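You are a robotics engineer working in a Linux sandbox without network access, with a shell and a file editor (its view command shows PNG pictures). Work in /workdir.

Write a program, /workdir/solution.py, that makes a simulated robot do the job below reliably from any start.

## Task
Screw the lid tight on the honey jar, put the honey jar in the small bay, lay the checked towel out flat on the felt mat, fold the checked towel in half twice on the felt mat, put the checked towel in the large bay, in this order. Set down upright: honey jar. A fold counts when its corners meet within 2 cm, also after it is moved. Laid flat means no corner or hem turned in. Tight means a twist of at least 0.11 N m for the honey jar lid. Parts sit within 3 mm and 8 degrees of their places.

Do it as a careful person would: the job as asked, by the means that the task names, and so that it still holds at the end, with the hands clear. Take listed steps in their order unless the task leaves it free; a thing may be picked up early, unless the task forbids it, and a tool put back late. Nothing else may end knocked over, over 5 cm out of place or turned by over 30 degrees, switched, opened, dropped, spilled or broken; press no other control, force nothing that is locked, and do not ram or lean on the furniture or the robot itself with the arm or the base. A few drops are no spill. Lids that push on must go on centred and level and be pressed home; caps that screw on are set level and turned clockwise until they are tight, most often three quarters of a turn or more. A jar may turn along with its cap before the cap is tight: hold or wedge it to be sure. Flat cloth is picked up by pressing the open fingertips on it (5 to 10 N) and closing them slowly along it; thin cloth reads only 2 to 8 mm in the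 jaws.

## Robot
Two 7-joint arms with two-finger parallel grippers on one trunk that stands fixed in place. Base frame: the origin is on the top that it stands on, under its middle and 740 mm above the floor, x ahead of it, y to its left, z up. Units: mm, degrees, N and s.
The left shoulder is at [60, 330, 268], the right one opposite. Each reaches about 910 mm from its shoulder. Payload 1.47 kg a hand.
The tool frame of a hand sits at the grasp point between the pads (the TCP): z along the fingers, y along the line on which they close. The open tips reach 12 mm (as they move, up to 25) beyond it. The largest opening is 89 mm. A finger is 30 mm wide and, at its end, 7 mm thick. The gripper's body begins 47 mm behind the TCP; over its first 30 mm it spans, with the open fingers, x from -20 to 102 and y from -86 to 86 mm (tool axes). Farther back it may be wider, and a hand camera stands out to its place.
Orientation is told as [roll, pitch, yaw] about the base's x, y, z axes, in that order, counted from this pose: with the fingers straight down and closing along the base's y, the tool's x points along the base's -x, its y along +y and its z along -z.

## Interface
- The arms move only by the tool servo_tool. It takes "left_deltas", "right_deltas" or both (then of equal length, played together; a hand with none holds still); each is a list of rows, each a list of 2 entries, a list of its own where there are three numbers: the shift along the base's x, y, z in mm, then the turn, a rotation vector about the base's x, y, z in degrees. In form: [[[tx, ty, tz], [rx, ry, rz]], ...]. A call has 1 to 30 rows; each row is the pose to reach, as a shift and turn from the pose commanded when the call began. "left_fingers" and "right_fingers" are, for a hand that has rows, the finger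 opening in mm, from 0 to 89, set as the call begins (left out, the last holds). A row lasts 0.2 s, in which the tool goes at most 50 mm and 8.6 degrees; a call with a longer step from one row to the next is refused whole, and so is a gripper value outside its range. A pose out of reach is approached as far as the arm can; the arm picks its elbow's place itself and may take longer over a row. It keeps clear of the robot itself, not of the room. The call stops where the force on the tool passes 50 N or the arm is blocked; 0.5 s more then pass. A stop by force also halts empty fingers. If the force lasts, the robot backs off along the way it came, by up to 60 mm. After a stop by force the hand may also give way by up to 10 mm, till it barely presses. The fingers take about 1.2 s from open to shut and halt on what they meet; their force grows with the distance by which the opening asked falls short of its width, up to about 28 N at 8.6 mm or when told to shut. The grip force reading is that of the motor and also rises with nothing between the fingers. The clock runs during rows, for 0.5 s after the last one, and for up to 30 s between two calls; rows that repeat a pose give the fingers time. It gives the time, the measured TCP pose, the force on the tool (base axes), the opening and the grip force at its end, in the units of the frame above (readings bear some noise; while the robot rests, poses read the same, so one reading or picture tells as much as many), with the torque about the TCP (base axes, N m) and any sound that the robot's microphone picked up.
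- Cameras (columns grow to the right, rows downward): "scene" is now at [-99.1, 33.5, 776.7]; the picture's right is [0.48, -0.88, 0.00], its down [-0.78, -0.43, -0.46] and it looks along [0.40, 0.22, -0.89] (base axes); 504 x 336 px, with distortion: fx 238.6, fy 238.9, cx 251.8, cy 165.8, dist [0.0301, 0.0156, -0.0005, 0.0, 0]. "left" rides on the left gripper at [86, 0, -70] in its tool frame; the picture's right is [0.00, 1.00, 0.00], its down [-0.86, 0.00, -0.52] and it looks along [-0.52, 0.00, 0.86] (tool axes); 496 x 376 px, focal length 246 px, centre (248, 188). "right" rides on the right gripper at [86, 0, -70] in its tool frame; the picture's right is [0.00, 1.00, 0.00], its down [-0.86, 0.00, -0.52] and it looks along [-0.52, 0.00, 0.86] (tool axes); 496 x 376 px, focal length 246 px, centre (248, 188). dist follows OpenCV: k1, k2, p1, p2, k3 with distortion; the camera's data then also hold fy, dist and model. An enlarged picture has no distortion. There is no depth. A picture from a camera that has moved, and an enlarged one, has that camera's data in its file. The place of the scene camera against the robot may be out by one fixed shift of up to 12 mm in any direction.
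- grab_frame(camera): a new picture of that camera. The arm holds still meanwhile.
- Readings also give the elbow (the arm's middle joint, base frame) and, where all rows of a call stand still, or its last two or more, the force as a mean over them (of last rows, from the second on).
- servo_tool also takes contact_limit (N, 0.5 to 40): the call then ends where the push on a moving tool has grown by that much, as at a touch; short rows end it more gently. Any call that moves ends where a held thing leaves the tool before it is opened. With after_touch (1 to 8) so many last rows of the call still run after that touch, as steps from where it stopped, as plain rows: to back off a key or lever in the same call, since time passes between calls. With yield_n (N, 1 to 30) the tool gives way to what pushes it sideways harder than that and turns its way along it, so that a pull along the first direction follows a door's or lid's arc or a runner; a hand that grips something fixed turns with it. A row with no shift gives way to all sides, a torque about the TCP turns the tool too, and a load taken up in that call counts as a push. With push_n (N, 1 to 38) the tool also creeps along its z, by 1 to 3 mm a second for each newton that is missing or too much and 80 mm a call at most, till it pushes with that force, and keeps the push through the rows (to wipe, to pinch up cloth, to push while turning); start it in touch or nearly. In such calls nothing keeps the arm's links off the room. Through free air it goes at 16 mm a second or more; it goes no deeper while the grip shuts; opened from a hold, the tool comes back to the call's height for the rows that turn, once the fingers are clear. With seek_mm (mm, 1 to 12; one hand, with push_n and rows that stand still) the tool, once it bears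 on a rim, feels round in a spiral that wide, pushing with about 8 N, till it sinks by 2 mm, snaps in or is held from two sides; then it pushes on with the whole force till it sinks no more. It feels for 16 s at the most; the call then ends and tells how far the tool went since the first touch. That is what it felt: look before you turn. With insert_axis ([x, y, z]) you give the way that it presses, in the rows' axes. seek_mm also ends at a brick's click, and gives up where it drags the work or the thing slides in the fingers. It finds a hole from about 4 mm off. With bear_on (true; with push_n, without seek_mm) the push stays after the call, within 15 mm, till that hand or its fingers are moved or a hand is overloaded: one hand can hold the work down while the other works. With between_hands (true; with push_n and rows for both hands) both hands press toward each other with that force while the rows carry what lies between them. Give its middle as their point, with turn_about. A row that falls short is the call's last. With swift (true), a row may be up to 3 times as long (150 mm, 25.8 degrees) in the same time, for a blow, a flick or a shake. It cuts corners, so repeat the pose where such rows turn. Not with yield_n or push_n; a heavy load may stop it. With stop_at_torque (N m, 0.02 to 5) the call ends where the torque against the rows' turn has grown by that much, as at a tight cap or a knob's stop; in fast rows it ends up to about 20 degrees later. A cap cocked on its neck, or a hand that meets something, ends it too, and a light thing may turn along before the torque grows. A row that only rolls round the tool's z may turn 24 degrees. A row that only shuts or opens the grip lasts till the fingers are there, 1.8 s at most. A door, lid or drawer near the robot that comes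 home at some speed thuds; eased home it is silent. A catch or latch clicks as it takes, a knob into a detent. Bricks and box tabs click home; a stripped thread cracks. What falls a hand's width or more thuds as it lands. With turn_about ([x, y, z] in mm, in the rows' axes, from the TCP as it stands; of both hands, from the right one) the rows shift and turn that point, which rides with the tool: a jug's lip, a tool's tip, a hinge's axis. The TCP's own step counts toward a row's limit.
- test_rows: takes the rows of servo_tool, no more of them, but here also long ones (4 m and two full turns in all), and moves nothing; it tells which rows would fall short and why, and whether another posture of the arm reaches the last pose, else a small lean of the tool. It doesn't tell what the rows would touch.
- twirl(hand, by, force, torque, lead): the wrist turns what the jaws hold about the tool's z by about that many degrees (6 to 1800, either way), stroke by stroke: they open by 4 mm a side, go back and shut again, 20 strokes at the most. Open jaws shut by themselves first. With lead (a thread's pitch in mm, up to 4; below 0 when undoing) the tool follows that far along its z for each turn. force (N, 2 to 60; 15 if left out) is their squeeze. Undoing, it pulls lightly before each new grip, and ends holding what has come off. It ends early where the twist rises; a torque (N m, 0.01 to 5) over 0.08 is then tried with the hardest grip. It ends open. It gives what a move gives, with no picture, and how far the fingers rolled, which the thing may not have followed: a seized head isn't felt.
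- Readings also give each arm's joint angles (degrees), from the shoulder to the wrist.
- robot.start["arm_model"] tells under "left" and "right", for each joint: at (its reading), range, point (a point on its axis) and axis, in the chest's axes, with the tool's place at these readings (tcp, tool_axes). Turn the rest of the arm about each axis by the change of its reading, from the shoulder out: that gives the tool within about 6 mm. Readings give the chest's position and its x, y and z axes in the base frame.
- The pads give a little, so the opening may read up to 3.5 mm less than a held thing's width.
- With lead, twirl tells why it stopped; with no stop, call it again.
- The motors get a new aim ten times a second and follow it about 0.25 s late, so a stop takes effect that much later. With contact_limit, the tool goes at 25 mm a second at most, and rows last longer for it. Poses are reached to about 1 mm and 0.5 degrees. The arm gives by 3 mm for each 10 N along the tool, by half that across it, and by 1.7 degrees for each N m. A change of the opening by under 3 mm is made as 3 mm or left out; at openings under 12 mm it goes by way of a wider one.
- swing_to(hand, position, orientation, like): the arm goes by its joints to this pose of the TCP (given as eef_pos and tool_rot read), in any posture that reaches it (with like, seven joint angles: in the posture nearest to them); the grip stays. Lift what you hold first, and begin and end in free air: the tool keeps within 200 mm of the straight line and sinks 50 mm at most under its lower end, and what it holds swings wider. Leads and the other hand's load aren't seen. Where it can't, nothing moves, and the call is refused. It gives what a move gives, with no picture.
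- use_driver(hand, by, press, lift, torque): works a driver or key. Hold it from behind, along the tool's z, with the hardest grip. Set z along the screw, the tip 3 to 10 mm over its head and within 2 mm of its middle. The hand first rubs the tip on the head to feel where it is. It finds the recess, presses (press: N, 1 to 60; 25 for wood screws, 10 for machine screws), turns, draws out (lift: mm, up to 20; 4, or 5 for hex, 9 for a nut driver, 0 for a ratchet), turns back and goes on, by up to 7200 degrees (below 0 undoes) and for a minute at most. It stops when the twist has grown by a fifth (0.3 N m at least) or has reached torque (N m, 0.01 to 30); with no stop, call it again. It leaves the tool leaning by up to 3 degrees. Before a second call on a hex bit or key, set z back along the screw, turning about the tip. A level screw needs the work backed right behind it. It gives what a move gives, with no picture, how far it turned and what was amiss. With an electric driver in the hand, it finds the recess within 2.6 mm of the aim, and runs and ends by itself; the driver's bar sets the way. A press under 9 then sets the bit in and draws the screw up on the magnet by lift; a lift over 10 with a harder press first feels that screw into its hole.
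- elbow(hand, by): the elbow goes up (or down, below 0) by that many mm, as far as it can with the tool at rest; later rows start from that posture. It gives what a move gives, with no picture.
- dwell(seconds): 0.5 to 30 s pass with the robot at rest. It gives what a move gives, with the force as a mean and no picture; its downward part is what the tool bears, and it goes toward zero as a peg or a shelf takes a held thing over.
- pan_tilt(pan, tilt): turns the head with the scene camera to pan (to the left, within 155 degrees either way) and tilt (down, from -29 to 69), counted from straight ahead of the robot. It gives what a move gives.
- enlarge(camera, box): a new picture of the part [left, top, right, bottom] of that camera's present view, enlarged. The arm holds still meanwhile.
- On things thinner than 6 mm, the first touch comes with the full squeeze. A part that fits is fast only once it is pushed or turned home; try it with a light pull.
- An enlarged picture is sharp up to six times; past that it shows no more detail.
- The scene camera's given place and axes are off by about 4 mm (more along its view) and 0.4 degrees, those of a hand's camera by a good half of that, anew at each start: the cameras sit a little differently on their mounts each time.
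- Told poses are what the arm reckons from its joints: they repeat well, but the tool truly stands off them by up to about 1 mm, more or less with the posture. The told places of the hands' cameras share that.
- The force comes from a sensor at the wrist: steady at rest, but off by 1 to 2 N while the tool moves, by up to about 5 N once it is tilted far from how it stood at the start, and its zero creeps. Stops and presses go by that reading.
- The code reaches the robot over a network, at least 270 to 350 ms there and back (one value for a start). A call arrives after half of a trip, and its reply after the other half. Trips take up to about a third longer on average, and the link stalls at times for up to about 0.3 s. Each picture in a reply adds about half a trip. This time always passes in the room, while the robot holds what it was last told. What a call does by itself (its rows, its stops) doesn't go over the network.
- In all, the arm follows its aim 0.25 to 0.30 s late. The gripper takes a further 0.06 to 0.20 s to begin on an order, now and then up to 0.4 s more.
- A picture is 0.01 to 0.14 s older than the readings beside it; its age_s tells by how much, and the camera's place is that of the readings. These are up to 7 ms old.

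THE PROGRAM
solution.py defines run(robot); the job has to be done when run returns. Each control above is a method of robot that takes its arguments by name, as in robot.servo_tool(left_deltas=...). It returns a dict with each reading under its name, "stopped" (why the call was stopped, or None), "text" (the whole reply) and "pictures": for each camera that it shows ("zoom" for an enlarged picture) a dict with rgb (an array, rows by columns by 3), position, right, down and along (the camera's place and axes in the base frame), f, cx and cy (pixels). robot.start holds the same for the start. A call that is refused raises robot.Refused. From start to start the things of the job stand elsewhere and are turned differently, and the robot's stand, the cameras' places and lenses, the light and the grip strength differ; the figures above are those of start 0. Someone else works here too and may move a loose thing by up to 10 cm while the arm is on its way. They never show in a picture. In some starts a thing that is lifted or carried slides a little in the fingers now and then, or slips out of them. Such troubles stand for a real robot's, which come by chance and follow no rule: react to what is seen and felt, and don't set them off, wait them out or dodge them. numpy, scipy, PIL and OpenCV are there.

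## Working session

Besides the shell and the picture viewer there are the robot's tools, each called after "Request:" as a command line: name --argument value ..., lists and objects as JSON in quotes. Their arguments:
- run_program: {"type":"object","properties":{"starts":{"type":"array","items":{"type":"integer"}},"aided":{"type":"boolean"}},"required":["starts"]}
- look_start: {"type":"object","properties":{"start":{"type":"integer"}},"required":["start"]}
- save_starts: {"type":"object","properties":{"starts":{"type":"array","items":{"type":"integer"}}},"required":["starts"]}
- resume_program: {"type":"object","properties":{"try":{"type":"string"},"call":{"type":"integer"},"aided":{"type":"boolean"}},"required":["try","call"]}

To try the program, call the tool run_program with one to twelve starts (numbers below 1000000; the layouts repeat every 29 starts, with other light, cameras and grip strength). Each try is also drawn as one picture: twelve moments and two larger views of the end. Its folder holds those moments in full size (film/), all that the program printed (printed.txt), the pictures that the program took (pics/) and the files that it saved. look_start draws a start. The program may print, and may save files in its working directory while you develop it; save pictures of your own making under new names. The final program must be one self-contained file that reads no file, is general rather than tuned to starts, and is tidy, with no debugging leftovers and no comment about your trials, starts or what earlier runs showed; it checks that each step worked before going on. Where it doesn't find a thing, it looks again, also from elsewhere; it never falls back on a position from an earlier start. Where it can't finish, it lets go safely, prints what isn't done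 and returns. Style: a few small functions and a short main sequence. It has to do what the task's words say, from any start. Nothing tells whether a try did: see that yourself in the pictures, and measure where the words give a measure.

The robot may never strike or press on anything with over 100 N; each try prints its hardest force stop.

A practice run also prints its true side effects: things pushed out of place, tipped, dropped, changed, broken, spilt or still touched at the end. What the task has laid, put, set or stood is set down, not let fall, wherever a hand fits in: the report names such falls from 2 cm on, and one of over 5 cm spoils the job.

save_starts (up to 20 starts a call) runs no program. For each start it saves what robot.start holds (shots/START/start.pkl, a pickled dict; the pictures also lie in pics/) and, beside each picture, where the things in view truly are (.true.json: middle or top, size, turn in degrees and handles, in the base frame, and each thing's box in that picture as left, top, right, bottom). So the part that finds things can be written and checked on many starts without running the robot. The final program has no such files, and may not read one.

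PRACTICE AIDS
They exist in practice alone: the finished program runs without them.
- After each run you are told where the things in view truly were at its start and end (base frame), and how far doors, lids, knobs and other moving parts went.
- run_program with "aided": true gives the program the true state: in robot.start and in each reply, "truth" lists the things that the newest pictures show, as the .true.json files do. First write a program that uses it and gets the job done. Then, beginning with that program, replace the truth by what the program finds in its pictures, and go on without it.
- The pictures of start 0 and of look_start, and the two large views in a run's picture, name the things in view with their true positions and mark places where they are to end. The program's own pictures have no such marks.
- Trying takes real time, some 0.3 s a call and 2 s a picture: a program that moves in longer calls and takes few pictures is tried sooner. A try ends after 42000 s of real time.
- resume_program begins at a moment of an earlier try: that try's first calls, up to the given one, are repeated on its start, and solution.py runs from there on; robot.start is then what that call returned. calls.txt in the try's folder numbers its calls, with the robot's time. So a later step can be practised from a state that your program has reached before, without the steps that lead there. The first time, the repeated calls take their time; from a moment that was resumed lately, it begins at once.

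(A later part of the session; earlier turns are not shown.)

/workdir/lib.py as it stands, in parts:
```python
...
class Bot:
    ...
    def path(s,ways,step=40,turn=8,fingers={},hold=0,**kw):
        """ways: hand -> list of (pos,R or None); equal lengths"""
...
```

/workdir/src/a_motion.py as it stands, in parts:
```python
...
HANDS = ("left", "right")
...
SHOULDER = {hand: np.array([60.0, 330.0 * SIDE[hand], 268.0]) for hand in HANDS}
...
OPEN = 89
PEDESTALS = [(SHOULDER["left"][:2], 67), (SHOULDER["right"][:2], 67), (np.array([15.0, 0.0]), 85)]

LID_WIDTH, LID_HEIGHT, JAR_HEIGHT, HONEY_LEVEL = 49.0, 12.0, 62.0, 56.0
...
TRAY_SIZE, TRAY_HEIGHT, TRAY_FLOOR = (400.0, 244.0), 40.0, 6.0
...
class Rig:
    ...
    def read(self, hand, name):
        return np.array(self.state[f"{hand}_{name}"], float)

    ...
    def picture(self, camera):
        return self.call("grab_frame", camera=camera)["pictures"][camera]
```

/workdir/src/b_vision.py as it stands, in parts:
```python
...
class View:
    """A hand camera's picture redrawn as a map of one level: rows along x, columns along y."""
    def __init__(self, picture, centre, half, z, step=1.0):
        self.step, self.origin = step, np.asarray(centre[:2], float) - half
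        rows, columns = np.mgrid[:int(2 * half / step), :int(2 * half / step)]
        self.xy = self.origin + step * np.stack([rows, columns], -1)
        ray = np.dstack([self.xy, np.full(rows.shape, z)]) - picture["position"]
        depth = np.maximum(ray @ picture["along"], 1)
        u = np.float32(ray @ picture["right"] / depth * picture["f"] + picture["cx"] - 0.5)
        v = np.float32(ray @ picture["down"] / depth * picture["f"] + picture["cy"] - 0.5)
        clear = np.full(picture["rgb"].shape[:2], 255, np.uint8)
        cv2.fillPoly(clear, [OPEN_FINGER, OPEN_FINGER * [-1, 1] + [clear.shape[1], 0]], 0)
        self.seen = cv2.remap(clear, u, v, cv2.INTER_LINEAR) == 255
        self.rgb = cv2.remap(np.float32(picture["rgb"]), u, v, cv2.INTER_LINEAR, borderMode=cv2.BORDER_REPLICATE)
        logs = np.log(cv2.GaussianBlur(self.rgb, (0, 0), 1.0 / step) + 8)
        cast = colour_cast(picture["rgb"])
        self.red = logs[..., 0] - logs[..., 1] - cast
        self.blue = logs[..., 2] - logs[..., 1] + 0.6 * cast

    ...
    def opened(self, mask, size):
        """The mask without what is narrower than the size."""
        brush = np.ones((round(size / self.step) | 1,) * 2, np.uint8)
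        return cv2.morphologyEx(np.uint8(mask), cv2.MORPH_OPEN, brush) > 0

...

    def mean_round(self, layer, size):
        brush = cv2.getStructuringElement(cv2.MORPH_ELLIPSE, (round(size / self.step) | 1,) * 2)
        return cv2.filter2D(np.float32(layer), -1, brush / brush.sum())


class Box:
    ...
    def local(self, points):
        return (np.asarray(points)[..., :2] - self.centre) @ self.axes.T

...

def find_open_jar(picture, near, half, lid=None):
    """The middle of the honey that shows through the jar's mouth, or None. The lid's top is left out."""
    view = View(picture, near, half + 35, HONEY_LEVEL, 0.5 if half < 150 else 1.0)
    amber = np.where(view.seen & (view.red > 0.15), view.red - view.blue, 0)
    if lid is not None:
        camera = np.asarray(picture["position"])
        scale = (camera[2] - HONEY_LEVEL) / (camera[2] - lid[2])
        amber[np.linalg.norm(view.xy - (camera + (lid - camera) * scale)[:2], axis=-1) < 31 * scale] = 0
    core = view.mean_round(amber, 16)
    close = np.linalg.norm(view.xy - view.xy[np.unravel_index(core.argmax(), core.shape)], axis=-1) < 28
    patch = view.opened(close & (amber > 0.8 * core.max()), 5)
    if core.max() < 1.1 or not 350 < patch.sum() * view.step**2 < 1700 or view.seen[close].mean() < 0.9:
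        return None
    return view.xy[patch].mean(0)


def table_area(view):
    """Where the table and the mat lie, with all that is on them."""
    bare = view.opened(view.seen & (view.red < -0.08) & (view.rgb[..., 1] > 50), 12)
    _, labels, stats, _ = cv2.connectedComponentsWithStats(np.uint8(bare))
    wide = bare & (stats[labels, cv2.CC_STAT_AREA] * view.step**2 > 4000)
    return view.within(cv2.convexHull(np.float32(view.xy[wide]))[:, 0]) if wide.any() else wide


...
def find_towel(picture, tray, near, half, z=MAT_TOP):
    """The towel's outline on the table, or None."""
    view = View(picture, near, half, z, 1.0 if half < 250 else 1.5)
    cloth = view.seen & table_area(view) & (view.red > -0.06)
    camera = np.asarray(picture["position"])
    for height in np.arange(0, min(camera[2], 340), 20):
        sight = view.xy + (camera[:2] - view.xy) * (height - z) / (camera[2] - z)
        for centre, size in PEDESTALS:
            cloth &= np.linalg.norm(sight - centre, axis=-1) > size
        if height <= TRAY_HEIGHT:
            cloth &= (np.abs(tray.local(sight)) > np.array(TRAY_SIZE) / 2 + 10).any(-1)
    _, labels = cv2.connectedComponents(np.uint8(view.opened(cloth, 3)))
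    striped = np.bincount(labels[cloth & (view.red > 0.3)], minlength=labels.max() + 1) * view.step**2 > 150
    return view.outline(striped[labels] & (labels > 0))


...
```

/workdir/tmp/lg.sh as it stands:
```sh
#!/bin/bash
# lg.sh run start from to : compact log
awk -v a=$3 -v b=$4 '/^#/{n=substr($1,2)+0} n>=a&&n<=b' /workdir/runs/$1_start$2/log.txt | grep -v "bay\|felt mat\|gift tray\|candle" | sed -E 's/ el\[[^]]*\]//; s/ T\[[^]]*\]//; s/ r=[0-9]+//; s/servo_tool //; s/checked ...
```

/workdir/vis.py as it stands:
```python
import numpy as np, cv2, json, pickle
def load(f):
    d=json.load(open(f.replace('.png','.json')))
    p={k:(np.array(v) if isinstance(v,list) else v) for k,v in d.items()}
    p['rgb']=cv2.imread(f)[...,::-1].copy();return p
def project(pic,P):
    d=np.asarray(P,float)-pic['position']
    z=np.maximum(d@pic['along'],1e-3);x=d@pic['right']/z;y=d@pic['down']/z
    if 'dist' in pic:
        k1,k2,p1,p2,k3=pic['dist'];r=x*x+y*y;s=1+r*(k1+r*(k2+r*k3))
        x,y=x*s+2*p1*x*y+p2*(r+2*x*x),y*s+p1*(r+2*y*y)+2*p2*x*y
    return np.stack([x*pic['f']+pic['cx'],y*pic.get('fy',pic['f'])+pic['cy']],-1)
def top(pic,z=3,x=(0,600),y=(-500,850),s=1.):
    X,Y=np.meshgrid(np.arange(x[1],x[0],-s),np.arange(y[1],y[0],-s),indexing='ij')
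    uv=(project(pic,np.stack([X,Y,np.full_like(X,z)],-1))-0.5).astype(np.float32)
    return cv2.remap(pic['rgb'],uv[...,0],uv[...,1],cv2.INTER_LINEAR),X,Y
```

View /workdir/tmp/m.png

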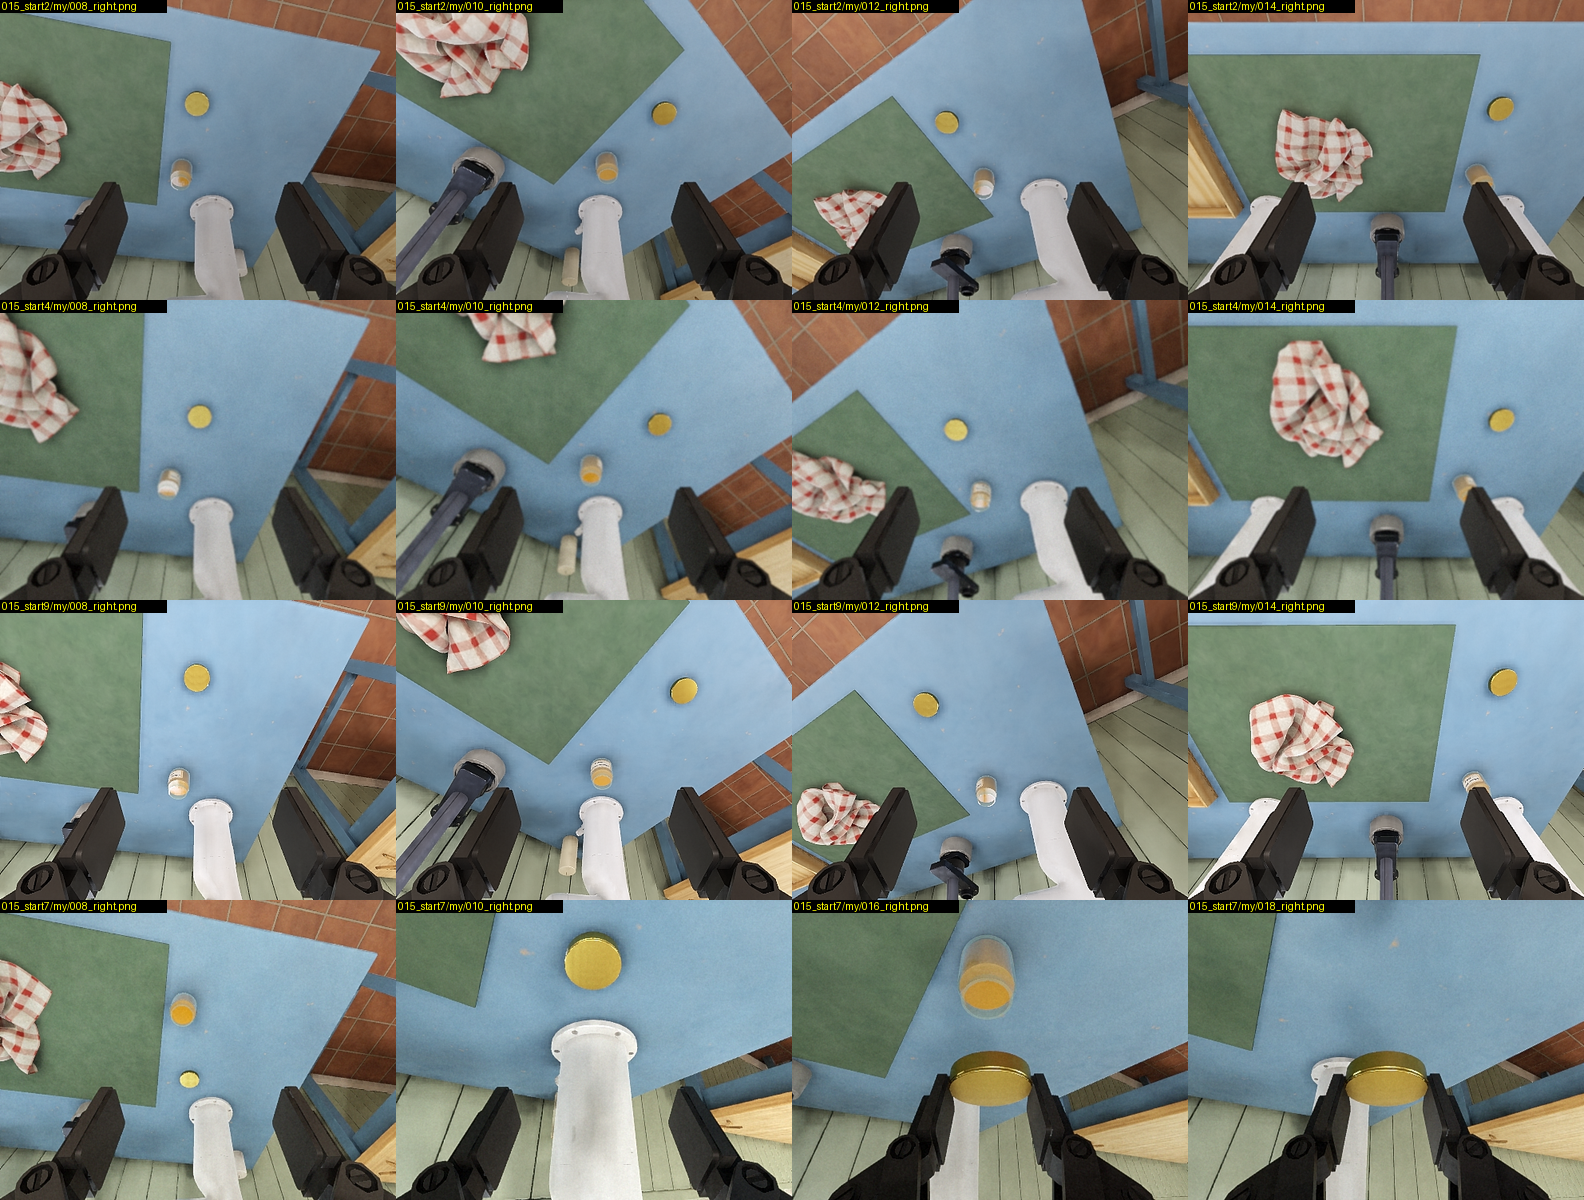

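```bash
cd /workdir; tmp/lg.sh 015 7 7 22 | cut -c1-260; cat tmp/t3.py; tmp/lg.sh 015 0 20 45 | cut -c1-300
```

```text
#7 t=16.7 swing_to travel<look   r [ 420.1 -229.4 330.4] [ 0 0 -170] F[-0.3 0. -0.2] w=88.8/0.1 j7=5 
#8 t=16.7 grab_frame look<search camera=right 
#9 t=19.9 swing_to travel<look   r [ 178.8 -251. 139.7] [ 0 -27 -147] F[ 0.7 -0.6 -0.1] w=88.8/0.1 j7=0 
#10 t=19.9 grab_frame look<locate camera=right 
#11 t=22.6 grasp<put_lid_on right=72  r [ 180.1 -248.9 52.6] [ 0 -22 -146] F[ 0.6 -0.4 -0.2] w=72.0/0.2 j7=0 
#12 t=24.4 lower<grasp contact_limit=6  r [ 180. -248.5 29.9] [ 1 -22 -147] F[ 0.4 -0.6 0. ] w=72.0/0.1 j7=1 
#13 t=26.7 grasp<put_lid_on right=0  r [ 179.9 -248.5 30.1] [ 1 -22 -147] F[ 0.4 -0.2 0.3] w=48.0/26.3 j7=1 
#14 t=28.2 put_lid_on<close_jar   r [ 204.4 -230.7 129.7] [ 1 -22 -147] F[ 0.2 -0.6 -0.5] w=48.0/26.7 j7=0  * honey jar lid [203,-232,106] yaw=34 tilt=0 
#15 t=30.1 aim_lid<put_lid_on   r [ 371.1 -211.1 160.1] [ 0 -22 -147] F[ 0.5 -0.6 -0.1] w=48.0/26.5 j7=-7  * honey jar lid [369,-213,136] yaw=34 tilt=0 
#16 t=30.1 grab_frame aim_lid<put_lid_on camera=right  * honey jar lid [369,-212,136] yaw=34 tilt=0 
#17 t=32.2 aim_lid<put_lid_on   r [ 297.2 -267.1 159.9] [ 1 -22 -147] F[ 0.3 -0.8 -0.1] w=48.0/26.2 j7=-9  * honey jar lid [295,-269,136] yaw=34 tilt=0 
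#18 t=32.2 grab_frame aim_lid<put_lid_on camera=right  * honey jar lid [296,-269,136] yaw=34 tilt=0 
#19 t=35.3 aim_lid<put_lid_on   r [ 180.1 -248.8 160.3] [ 1 -22 -147] F[ 0.4 -0.3 -0.4] w=48.0/26.7 j7=0  * honey jar lid [178,-250,136] yaw=34 tilt=0 
#20 t=37.0 set_down<aim_lid   r [ 180.3 -247.7 47. ] [ 1 -22 -147] F[ 0.3 -0.5 0.1] w=48.0/26.1 j7=0  * honey jar lid [179,-249,23] yaw=34 tilt=0 
#21 t=38.9 lower<set_down contact_limit=2.5  r [ 179.8 -248.3 29.7] [ 1 -22 -147] F[ 0.4 -0.7 0.7] w=48.0/25.8 j7=0  * honey jar lid [178,-250,6] yaw=34 tilt=0 
#22 t=40.4 set_down<aim_lid right=70  r [ 179.8 -248.4 29.7] [ 1 -22 -147] F[ 0.4 -0.4 -0.1] w=69.5/0.2 j7=0 
import sys;sys.path.insert(0,'/workdir')
import vis,glob,numpy as np,cv2,dev,os,time
os.chdir('/workdir/tmp');M=dev.load();os.chdir('/workdir')
for s in [0,1,2,3,4,5,6,7,9,10,11]:
    fs=sorted(glob.glob(f'runs/014_start{s}/my/*.png'))
    ps=[vis.load(f) for f in fs];R=[p for p,f in zip(ps,fs) if 'right' in f];L=[p for p,f in zip(ps,fs) if 'left' in f];Z=[p for p,f in zip(ps,fs) if 'zoom' in f]
    T=lambda p,n:np.array(p['truth'][n].get('centre',p['truth'][n].get('top')))[:2]
    e=lambda a,b:None if a is None else (a-b).round(1).tolist()
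    out=[]
    for p,z in((R[-3],12),(R[-1],67),(L[-4],64),(L[-2],70)):
        t=T(p,'honey jar lid');out.append(e(M.find_lid(p,t+20,100,z),t))
    p=R[-2];tl=np.array(p['truth']['honey jar lid']['centre'])+[0,0,6];l=M.find_lid(p,tl,15,tl[2]);out.append(('held',e(l,tl[:2])))
    t=T(p,'honey jar');r=[]
    for M.HONEY_LEVEL in(50,56,53):
        j=M.find_open_jar(p,t+20,100,tl);r.append(None if l is None or j is None else e(j-l,t-tl[:2]))
    out.append(r)
    m=M.find_mat(L[-1]);out.append(m and (e(m.centre,T(L[-1],'felt mat')),m.size.round().tolist()))
    t0=time.time();m=M.find_tray(L[0]);out.append(m and (e(m.at(152,0),T(L[-1],'small bay')),m.size.round().tolist()))
    print(s,*out,round(time.time()-t0,1))

#20 t=36.8 withdraw<set_down   r [ 310.2 -256.7 140.2] [ 0 0 -132] F[-0.2 -0.1 -0.6] w=70.0/0.1 j7=-21 
#21 t=40.3 swing_to travel<look   r [ 309.5 -256.8 139.9] [-2 4 -9] F[ 0.4 -0.4 -0.3] w=70.0/0.0 j7=-144 
#22 t=42.0 travel<look right=89  r [ 309.4 -256.8 139.8] [-2 4 -9] F[ 0.2 -0.4 -0.3] w=88.7/0.0 j7=-144 
#23 t=42.0 grab_frame look<locate camera=right 
#24 t=46.7 swing_to travel<look   r [ 420. -230.5 330. ] [ 0 0 -170] F[ 0.2 0.1 -0.2] w=88.7/0.0 j7=5 
#25 t=46.7 grab_frame look<search camera=right 
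#26 t=51.5 swing_to travel<look   r [ 324.4 -255.9 139.9] [ 0 0 -9] F[ 0.3 0. -0.1] w=88.7/0.1 j7=-143 
#27 t=51.5 grab_frame look<locate camera=right 
#28 t=53.4 travel<look right=89  r [ 297.7 -252.9 140.5] [-3 5 -7] F[ 0.4 -0.3 -0.1] w=88.7/0.2 j7=-144 
#29 t=53.4 grab_frame look<locate camera=right 
#30 t=55.8 grasp<run_lid_down right=72  r [ 305. -252. 103.4] [ 0 0 -7] F[ 0.3 -0.6 0. ] w=72.0/0.1 j7=-144 
#31 t=57.6 lower<grasp contact_limit=6  r [ 303.9 -252.8 79.7] [ 0 0 -7] F[ 0. -0.6 0. ] w=72.0/0.1 j7=-144 
#32 t=60.0 grasp<run_lid_down right=0  r [ 303.7 -252.7 80. ] [ 0 0 -7] F[ 0.5 -0.2 -0.4] w=42.5/27.2 j7=-143  * honey jar [311,-254,31] yaw=144 tilt=0 >>> TROUBLE the lid is not in the right hand ['close_jar','run_lid_down','grasp','check_holds'] 
```

```bash
cd /workdir; grep -c "left the tool" runs/01[45]*/log.txt | grep -v ":0"; tmp/lg.sh 015 1 50 64 | cut -c1-330; tail -n 12 runs/015_start1/printed.txt | cut -c1-400; echo; tail -n 6 runs/014_start8/printed.txt | cut -c1-300; tail -n 8 runs/014_start8/log.txt | cut -c1-300; grep -h "thud\|sound" runs/01[45]*/log.txt | sort | uniq -c
```

```text
runs/015_start1/log.txt:2
runs/015_start16/log.txt:3
runs/015_start22/log.txt:2
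runs/015_start3/log.txt:1
runs/015_start5/log.txt:2
runs/015_start6/log.txt:1

#50 t=94.8 swing_to travel<park   r [ 340.4 -580.4 250.4] [ 0 0 138] F[0.1 0.1 0. ] w=70.3/0.0 j7=0 
#51 t=96.2 travel<park right=89  r [ 340.6 -580.2 250.3] [ 0 0 138] F[ 0.3 0.2 -0.1] w=88.9/0.0 j7=0 
#52 t=99.8 swing_to travel<look   l [394.6 537.3 400.5] [ 0 0 180] F[-0.2 -0.1 -0.2] w=80.5/0.1 j7=-31 
#53 t=101.2 travel<look left=89  l [394.9 537. 400.2] [ 0 0 180] F[-0.3 -0.2 -0.2] w=88.9/0.0 j7=-31 
#54 t=101.2 grab_frame look<search camera=left 
#55 t=105.5 swing_to travel<look   l [ 350.6 -207.4 140.1] [ 0 0 118] F[ 0. -0.1 -0.1] w=88.9/0.1 j7=0 
#56 t=105.5 grab_frame look<locate camera=left 
#57 t=108.6 grasp<stow_jar left=72  l [ 352.5 -210.3 100.2] [ 0 0 118] F[-0.2 0.1 -0.1] w=72.1/0.1 j7=0 
#58 t=111.5 lower<grasp contact_limit=6  l [ 354.2 -209.3 47.9] [ 0 0 118] F[-0.3 -0.1 0. ] w=72.1/0.1 j7=0 
#59 t=113.7 grasp<stow_jar left=0  l [ 354.1 -209.8 48.7] [ 0 0 118] F[-1.4 0.3 0.5] w=51.1/27.4 j7=0  * honey jar [352,-208,31] yaw=-7 tilt=0  * honey jar lid [352,-208,58] yaw=-93 tilt=0 
#60 t=115.3 stow_jar<run   l [ 353.6 -209.7 165.2] [ 0 0 118] F[-0.3 0.3 -0.1] w=37.4/1.4 j7=0  ! heard: thud  ! stopped in row 4 (left hand): the held thing left the tool  * honey jar [412,-205,25] yaw=-90 tilt=90  * honey jar lid [439,-205,25] yaw=-90 tilt=90 >>> TROUBLE stopped in row 4 (left hand): the held thing left the to
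{'steep': 1, 'fold_turn': 85, 'fold_z': 12, 'flat_z': 2, 'ridge': 1, 'lean': 0, 'about': 90}
solution.py:10: UserWarning: Gimbal lock detected. Setting third angle to zero since it is not possible to uniquely determine all angles.
  jar=M.close_jar(rig,mat)
TROUBLE stopped in row 4 (left hand): the held thing left the tool; the commanded pose is now the measured one ['stow_jar', 'go', 'move']

  File "/workdir/runs/014_start8/built.py", line 165, in go
    return self.move({hand: poses}, None if fingers is None else {hand: fingers}, **options)
           ~~~~~~~~~^^^^^^^^^^^^^^^^^^^^^^^^^^^^^^^^^^^^^^^^^^^^^^^^^^^^^^^^^^^^^^^^^^^^^^^^
  File "/workdir/runs/014_start8/built.py", line 153, in move
    raise Trouble(stopped)
built.Trouble: stopped in row 3 (right hand): the force on the tool passed its limit at 60 N (the readings are from after the stop); the commanded pose is now the measured one
      r [ 368.7 -290.7  129.9] [   0   -9 -149] F[0.1 0.1 0. ] T[-0.02, 0.03, 0.0] w=72.0/0.0 el[  32 -350  564] j7=-16
#15 t=24.8 r=85 swing_to pick<run 
      r [ 334.9 -233.3  119.9] [   0    0 -160] F[ 0.1 -0.1  0.2] T[0.03, 0.01, 0.0] w=72.0/0.1 el[ -37 -295  547] j7=-13
#16 t=24.8 r=87 grab_frame pick<run camera=right
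#17 t=26.7 r=92 servo_tool pick<run right_fingers=72
      r [ 335.1 -232.9   72.1] [   0    0 -160] F[0.1 0.1 0. ] T[-0.02, 0.02, 0.01] w=72.0/0.0 el[  11 -297  560] j7=-11
      ! stopped in row 3 (right hand): the force on the tool passed its limit at 60 N (the readings are from after the stop); the commanded pose is now the measured one
      * honey jar [369, -290, 31] yaw=116 tilt=0
      1       ! heard: thud
```

```bash
cd /workdir; python3 - <<'E'
import re
p='src/b_vision.py';s=open(p).read()
a=s.index('def find_open_jar');b=s.index('def table_area')
s=s[:a]+'''def find_jar(picture, near, half, lid=None):
    """The middle of the standing jar, open or closed, or None. A lid elsewhere is left out."""
    filled, around = [], []
    for z in (6, 22, 38, 54):
        view = View(picture, near, half + 60, z, 1.0 if half < 150 else 2.0)
        warm = np.clip((view.red + 0.17) / 0.16, 0, 1) * (view.seen & table_area(view) & ~view.behind(PEDESTALS))
        if lid is not None:
            warm *= ~view.behind([(lid[:2], LID_WIDTH / 2 + 6, lid[2] - LID_HEIGHT - 3, lid[2] + 3)])
        filled.append(view.mean_round(warm, 48))
        around.append((view.mean_round(warm, 130) * 130**2 - view.mean_round(warm, 110) * 110**2) / (130**2 - 110**2))
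    score = np.min(filled, 0) * (np.mean(around, 0) < 0.25)
    best = np.unravel_index(score.argmax(), score.shape)
    summit = (score > score[best] - 0.08) & (np.linalg.norm(view.xy - view.xy[best], axis=-1) < 25)
    return view.xy[summit].mean(0) if score[best] > 0.6 else None


'''+s[b:]
s=s.replace('''        self.step, self.origin = step, np.asarray(centre[:2], float) - half
''','''        self.step, self.origin = step, np.asarray(centre[:2], float) - half
        self.z, self.camera = z, np.asarray(picture["position"])
''')
s=s.replace('''    def mean_round(self''','''    def sight(self, height):
        """Where the camera's lines of sight to the map pass that height."""
        return self.xy + (self.camera[:2] - self.xy) * (height - self.z) / (self.camera[2] - self.z)

    def behind(self, columns):
        """What is seen through upright columns, each given by its middle, radius, bottom and top."""
        mask = np.zeros(self.seen.shape, bool)
        for centre, size, bottom, top in columns:
            low, high = self.sight(bottom), self.sight(min(top, self.camera[2] - 1))
            share = ((centre - low) * (high - low)).sum(-1) / np.maximum(((high - low) ** 2).sum(-1), 1e-6)
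            mask |= np.linalg.norm(low + np.clip(share, 0, 1)[..., None] * (high - low) - centre, axis=-1) < size
        return mask

    def mean_round(self''')
a=s.index('    cloth = view.seen & table_area(view)');b=s.index('    _, labels = cv2.connectedComponents(np.uint8(view.opened(cloth, 3)))')
s=s[:a]+'''    cloth = view.seen & table_area(view) & (view.red > -0.06) & ~view.behind(PEDESTALS)
    for height in (0, TRAY_HEIGHT / 2, TRAY_HEIGHT):
        cloth &= (np.abs(tray.local(view.sight(height))) > np.array(TRAY_SIZE) / 2 + 10).any(-1)
'''+s[b:]
open(p,'w').write(s)
p='src/a_motion.py';s=open(p).read()
s=s.replace('PEDESTALS = [(SHOULDER["left"][:2], 67), (SHOULDER["right"][:2], 67), (np.array([15.0, 0.0]), 85)]','PEDESTALS = [(SHOULDER[hand][:2], 67, 0, 340) for hand in HANDS] + [(np.array([15.0, 0.0]), 85, 0, 340)]')
open(p,'w').write(s)
E
cat > tmp/t4.py <<'E'
import sys;sys.path.insert(0,'/workdir')
import vis,glob,numpy as np,cv2,dev,os,time
os.chdir('/workdir/tmp');M=dev.load();os.chdir('/workdir')
for d in sorted(glob.glob(sys.argv[1])):
    out=[]
    for f in sorted(glob.glob(d+'/my/*right.png')):
        p=vis.load(f)
        if int(f.split('/')[-1][:3])>40 or 'honey jar' not in p['truth'] or 'honey jar lid' not in p['truth']:continue
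        j=np.array(p['truth']['honey jar']['centre']);l=np.array(p['truth']['honey jar lid']['centre'])+[0,0,6]
        uv=vis.project(p,j)
        if not(20<uv[0]<476 and 20<uv[1]<260):continue
        on=np.linalg.norm(j[:2]-l[:2])<10 and l[2]<80
        far=p['position'][2]>350
        t0=time.time()
        r=M.find_jar(p,(310,-220) if far else j[:2]+[15,-10],290 if far else 110,None if on else l)
        out.append(f.split('/')[-1][:3]+('F' if far else 'c' if on else 'h' if l[2]>80 else 'o')+(':None' if r is None else ':%.1f,%.1f'%tuple(r-j[:2])))
    print(d[5:],*out,round(time.time()-t0,1))
E
python3 tmp/t4.py 'runs/01[45]_*'
```

```text
014_start0 008o:-0.9,5.6 012h:6.3,3.9 018c:12.5,2.6 0.4
014_start1 012h:6.7,-0.4 018c:5.8,-1.9 0.4
014_start10 008o:0.5,-2.8 020h:1.9,-0.5 026c:6.3,0.1 0.3
014_start11 012h:2.9,0.7 018c:5.9,1.1 0.3
014_start2 008o:4.6,0.6 016o:4.8,-0.6 020h:7.1,-0.3 026c:3.4,0.8 0.4
014_start3 012h:0.6,2.8 018c:6.8,-1.6 0.4
014_start4 008o:0.5,-2.0 016o:5.0,-1.4 020h:6.2,-0.2 026c:10.8,3.6 0.4
014_start5 008o:4.7,11.0 012h:4.7,4.8 018c:9.9,-4.1 0.3
014_start6 012h:3.0,1.5 018c:6.2,-0.7 0.6
014_start7 012h:0.6,2.2 018c:8.7,1.1 0.7
014_start8 008o:2.7,1.3 016o:1.5,1.6 0.6
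014_start9 008o:1.0,0.4 016o:None 020h:5.7,1.2 026c:11.5,3.3 0.4
015_start0 008F:2.1,-1.3 010o:0.9,0.7 016h:4.8,2.4 023o:1.8,1.9 025F:1.7,-2.0 027o:1.8,1.6 029o:1.5,2.2 0.4
015_start1 008F:2.4,-2.0 016h:5.0,-0.6 023c:5.0,-3.1 0.5
015_start16 008F:0.0,-0.8 010F:20.6,-292.1 018h:1.1,0.8 025c:10.3,-2.4 0.4
015_start2 008F:6.9,-1.6 010F:81.2,291.5 012F:4.9,-6.5 014F:None 0.8
015_start22 008F:1.3,1.9 010F:-247.5,-345.3 012o:2.0,2.6 023o:-14.1,7.4 029h:1.8,6.2 036c:7.2,3.4 0.4
015_start3 008F:1.0,0.7 010F:-1.7,1.5 018h:0.5,2.8 025c:7.3,-3.0 0.3
015_start4 008F:1.2,-2.7 010F:109.4,270.0 012F:-0.2,-2.3 014F:None 0.4
015_start5 008F:-2.4,0.6 010o:-3.0,1.3 021o:None 027h:1.6,3.4 034c:9.9,-6.7 0.3
015_start6 008F:2.6,-2.0 016h:3.2,1.3 023c:6.9,-1.0 0.4
015_start7 008F:-14.7,288.7 016h:1.1,2.2 0.5
015_start8 008F:0.6,-0.4 010F:81.0,285.9 012o:3.0,1.3 023o:0.7,2.5 029h:5.5,2.6 036c:8.0,-4.3 0.5
015_start9 008F:0.4,-0.3 010F:0.7,-0.3 012F:0.2,-0.8 014F:184.4,349.4 0.4
```

```bash
cd /workdir; python3 - <<'E'
p='src/b_vision.py';s=open(p).read()
a=s.index('def find_jar');b=s.index('def table_area')
s=s[:a]+'''def find_jar(picture, near, half, lid=None):
    """Roughly the middle of the standing jar, open or closed, or None. A lid elsewhere is left out."""
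    filled, crowded = [], []
    for z in (6, 22, 38, 54):
        view = View(picture, near, half + 60, z, 1.0 if half < 150 else 2.0)
        warm = np.clip((view.red + 0.17) / 0.16, 0, 1) * (view.seen & ~view.behind(PEDESTALS + lid_column(lid)))
        filled.append(view.mean_round(warm * table_area(view), 48))
        crowded.append(view.mean_round(np.maximum(warm, ~view.seen), 110))
    score = np.min(filled, 0) * (np.mean(crowded, 0) < 0.55)
    best = np.unravel_index(score.argmax(), score.shape)
    summit = (score > score[best] - 0.08) & (np.linalg.norm(view.xy - view.xy[best], axis=-1) < 25)
    return view.xy[summit].mean(0) if score[best] > 0.6 else None


def find_honey(picture, near, lid):
    """The middle of the honey that shows through the jar's mouth, or None."""
    view = View(picture, near, 50, HONEY_LEVEL, 0.5)
    amber = np.where(view.seen & (view.red > 0.15) & ~view.behind(lid_column(lid)), view.red - view.blue, 0)
    core = view.mean_round(amber, 16)
    close = np.linalg.norm(view.xy - view.xy[np.unravel_index(core.argmax(), core.shape)], axis=-1) < 28
    patch = view.opened(close & (amber > 0.8 * core.max()), 5)
    return view.xy[patch].mean(0) if core.max() > 1.0 and 600 < patch.sum() * view.step**2 < 1700 else None


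def lid_column(top):
    return [] if top is None else [(top[:2], LID_WIDTH / 2 + 7, top[2] - LID_HEIGHT - 4, top[2] + 4)]


'''+s[b:]
open(p,'w').write(s)
p='tmp/t4.py';s=open(p).read()
s=s.replace("""%tuple(r-j[:2])))""","""%tuple(r-j[:2])))
        if r is not None and not on and not far:
            r=M.find_honey(p,r,l);out[-1]+='|None' if r is None else '|%.1f,%.1f'%tuple(r-j[:2])""")
open(p,'w').write(s)
E
python3 tmp/t4.py 'runs/01[45]_*'
```

```text
014_start0 008o:0.5,13.4|None 012h:7.2,4.8|None 018c:12.5,2.6 0.3
014_start1 012h:7.8,-0.1|None 018c:5.6,-1.9 0.3
014_start10 008o:0.5,-2.8|-0.9,-2.9 020h:2.9,0.2|1.2,-2.2 026c:6.3,0.1 0.3
014_start11 012h:2.9,0.7|None 018c:5.9,1.1 0.3
014_start2 008o:4.6,0.6|None 016o:4.8,-0.6|None 020h:8.4,0.0|None 026c:3.4,0.8 0.3
014_start3 012h:1.3,3.2|None 018c:6.8,-1.6 0.3
014_start4 008o:0.5,-2.0|None 016o:5.0,-1.4|None 020h:7.4,0.1|None 026c:10.8,3.6 0.3
014_start5 008o:4.7,11.0|None 012h:6.0,5.4|None 018c:9.9,-4.1 0.3
014_start6 012h:3.0,1.5|2.4,0.5 018c:6.2,-0.7 0.4
014_start7 012h:0.6,2.2|-0.8,0.9 018c:8.7,1.1 0.3
014_start8 008o:2.7,1.3|-0.1,-0.6 016o:1.5,1.6|None 0.3
014_start9 008o:1.0,0.4|-2.2,-0.1 016o:None 020h:6.8,1.7|None 026c:11.5,3.3 0.3
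015_start0 008F:2.1,-1.3 010o:0.9,0.7|None 016h:5.5,3.2|2.7,-0.4 023o:1.8,1.9|0.8,-0.4 025F:1.7,-2.0 027o:1.8,1.6|-0.1,-1.1 029o:1.5,2.2|1.0,-0.2 0.3
015_start1 008F:2.4,-2.0 016h:6.2,-0.4|3.3,-0.1 023c:5.0,-3.1 0.3
015_start16 008F:0.0,-0.8 010F:1.9,-1.6 018h:1.1,0.8|0.3,-1.7 025c:10.3,-2.4 0.3
015_start2 008F:6.9,-1.6 010F:6.4,1.6 012F:4.9,-6.5 014F:86.8,268.5 0.3
015_start22 008F:1.3,1.9 010F:-201.4,-281.0 012o:2.0,2.6|1.9,0.7 023o:-15.8,5.2|None 029h:2.4,7.1|1.3,2.5 036c:7.2,3.4 0.3
015_start3 008F:1.0,0.7 010F:-1.7,1.5 018h:0.5,2.8|None 025c:7.3,-3.0 0.3
015_start4 008F:1.2,-2.7 010F:2.0,-1.0 012F:-0.2,-2.3 014F:310.0,322.0 0.3
015_start5 008F:-2.4,0.6 010o:-3.0,1.3|None 021o:None 027h:2.9,3.9|None 034c:9.9,-6.7 0.3
015_start6 008F:2.6,-2.0 016h:3.2,1.3|2.6,0.4 023c:6.9,-1.0 0.3
015_start7 008F:-0.9,0.3 016h:1.1,2.2|-0.4,1.2 0.3
015_start8 008F:0.6,-0.4 010F:0.7,-0.4 012o:3.0,1.3|None 023o:0.7,2.5|None 029h:6.5,3.0|2.5,1.5 036c:8.0,-4.3 0.3
015_start9 008F:0.4,-0.3 010F:0.7,-0.3 012F:0.2,-0.8 014F:190.2,349.8 0.3
```

```bash
cd /workdir; cat > tmp/t5.py <<'E'
import sys;sys.path.insert(0,'/workdir')
import vis,glob,numpy as np,cv2,dev,os,time
os.chdir('/workdir/tmp');M=dev.load();os.chdir('/workdir')
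ims=[]
for n in '014_start0/012 014_start1/012 014_start11/012 014_start2/008 014_start2/020 014_start3/012 014_start4/008 014_start5/012 014_start9/020 015_start0/010 015_start0/016 015_start1/016 015_start16/018 015_start22/029 015_start3/018 015_start5/010 015_start5/027 015_start7/016'.split():
    p=vis.load('runs/'+n.replace('/','/my/')+'_right.png');j=np.array(p['truth']['honey jar']['centre'])
    v=M.View(p,j,50,62,0.4);im=np.uint8(v.rgb[...,::-1]).copy()
    for a in range(0,360,30):cv2.circle(im,(int(125+21.5/0.4*np.cos(np.radians(a))),int(125+21.5/0.4*np.sin(np.radians(a)))),1,(0,0,255),-1)
    im=im[::-1,::-1].copy();cv2.putText(im,n,(2,12),0,0.4,(0,0,0));ims.append(im)
cv2.imwrite('tmp/m.png',np.vstack([np.hstack(ims[i:i+6]) for i in range(0,18,6)]))
E
python3 tmp/t5.py
```

```text
(no output)
```

View /workdir/tmp/m.png

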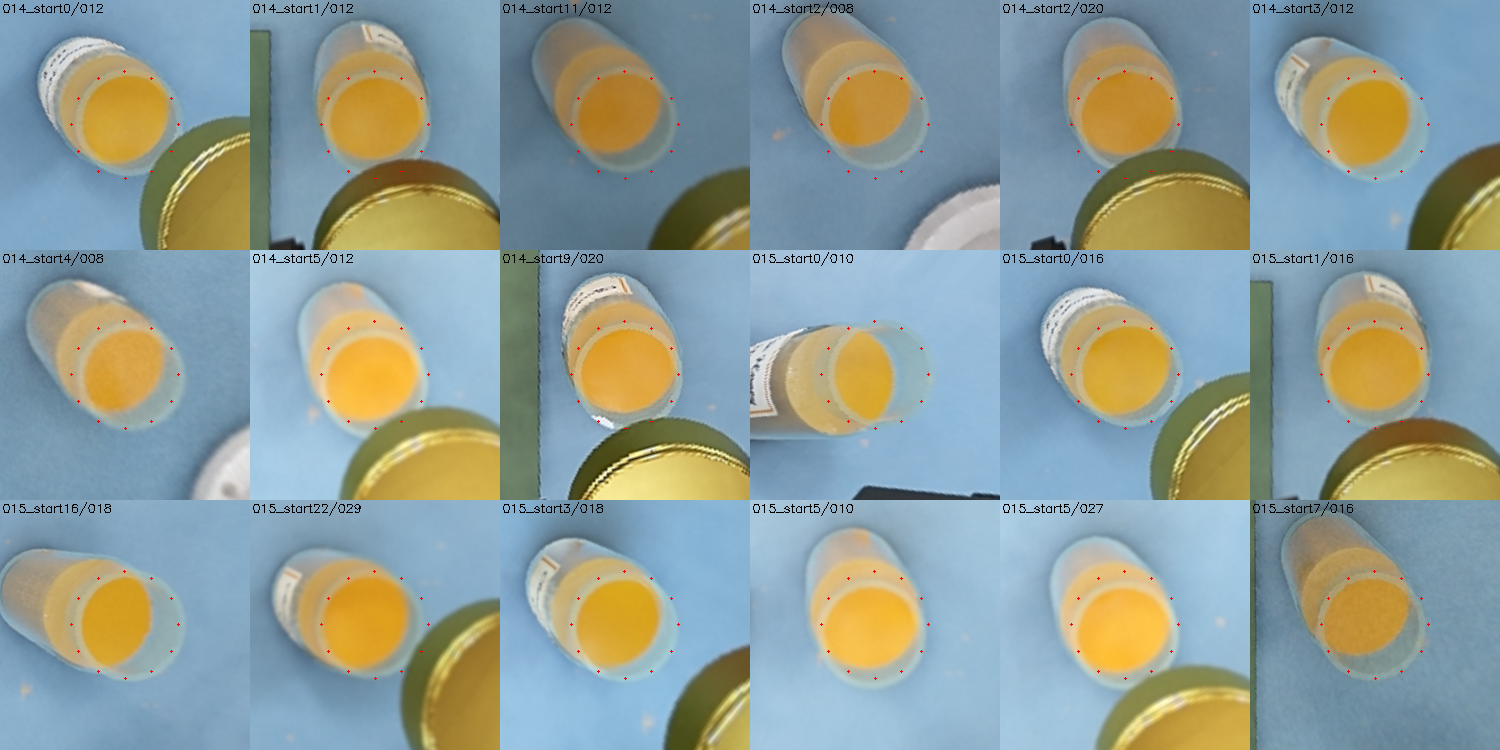

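```bash
cd /workdir; cat > tmp/t6.py <<'E'
import sys;sys.path.insert(0,'/workdir')
import vis,glob,numpy as np,cv2,dev,os,time
os.chdir('/workdir/tmp');M=dev.load();os.chdir('/workdir')
for n in '014_start0/012 014_start1/012 014_start11/012 014_start2/008 014_start2/020 014_start3/012 014_start4/008 014_start5/012 014_start9/020 015_start0/010 015_start0/016 015_start1/016 015_start16/018 015_start22/029 015_start3/018 015_start5/010 015_start5/027 015_start7/016'.split():
    p=vis.load('runs/'+n.replace('/','/my/')+'_right.png');j=np.array(p['truth']['honey jar']['centre']);l=np.array(p['truth']['honey jar lid']['centre'])+[0,0,6]
    view=M.View(p,j,50,56,0.5)
    amber = np.where(view.seen & (view.red > 0.15) & ~view.behind(M.lid_column(l)), view.red - view.blue, 0)
    core = view.mean_round(amber, 16)
    close = np.linalg.norm(view.xy - view.xy[np.unravel_index(core.argmax(), core.shape)], axis=-1) < 28
    o=[]
    for th in(.8,.65):
        patch = view.opened(close & (amber > th * core.max()), 5);o+=[patch.sum()*.25,(view.xy[patch].mean(0)-j[:2]).round(1)]
    print(n,round(core.max(),2),*o)
E
python3 tmp/t6.py
```

```text
014_start0/012 1.51 509.25 [4.6 1. ] 562.5 [4.4 1.3]
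014_start1/012 1.41 520.5 [ 4.6 -0.6] 593.25 [ 4.4 -0.2]
014_start11/012 1.52 590.5 [1.7 1.4] 750.25 [1.9 0.3]
014_start2/008 1.39 371.75 [3.  3.1] 733.0 [3.1 0. ]
014_start2/020 1.35 561.0 [ 6.2 -1.5] 637.75 [ 6.  -1.1]
014_start3/012 1.89 539.5 [ 2.  -2.5] 747.0 [-0.2 -1. ]
014_start4/008 1.36 396.25 [-2.4  0.5] 731.5 [-1.1 -2.3]
014_start5/012 1.13 310.0 [2.8 4.7] 347.25 [3.2 4.6]
014_start9/020 1.38 512.25 [ 4.2 -0.2] 608.5 [ 3.7 -0.5]
015_start0/010 1.4 412.0 [-2.3 -3.4] 544.0 [-0.4 -2.6]
015_start0/016 1.46 667.25 [ 2.7 -0.3] 733.25 [ 2.5 -0.1]
015_start1/016 1.41 614.75 [ 3.2 -0.1] 715.0 [ 2.9 -0. ]
015_start16/018 1.72 633.5 [ 0.3 -1.7] 705.25 [-0.  -1.6]
015_start22/029 1.82 670.5 [1.3 2.5] 755.75 [1.1 3.2]
015_start3/018 1.87 535.0 [ 2.1 -2.4] 748.25 [-0.  -0.9]
015_start5/010 1.35 501.5 [-1.  -2.5] 854.0 [-4.1  1. ]
015_start5/027 1.13 439.75 [0.8 3.5] 487.5 [0.9 3.7]
015_start7/016 1.23 724.5 [-0.4  1.1] 801.25 [-0.5  1.2]
```

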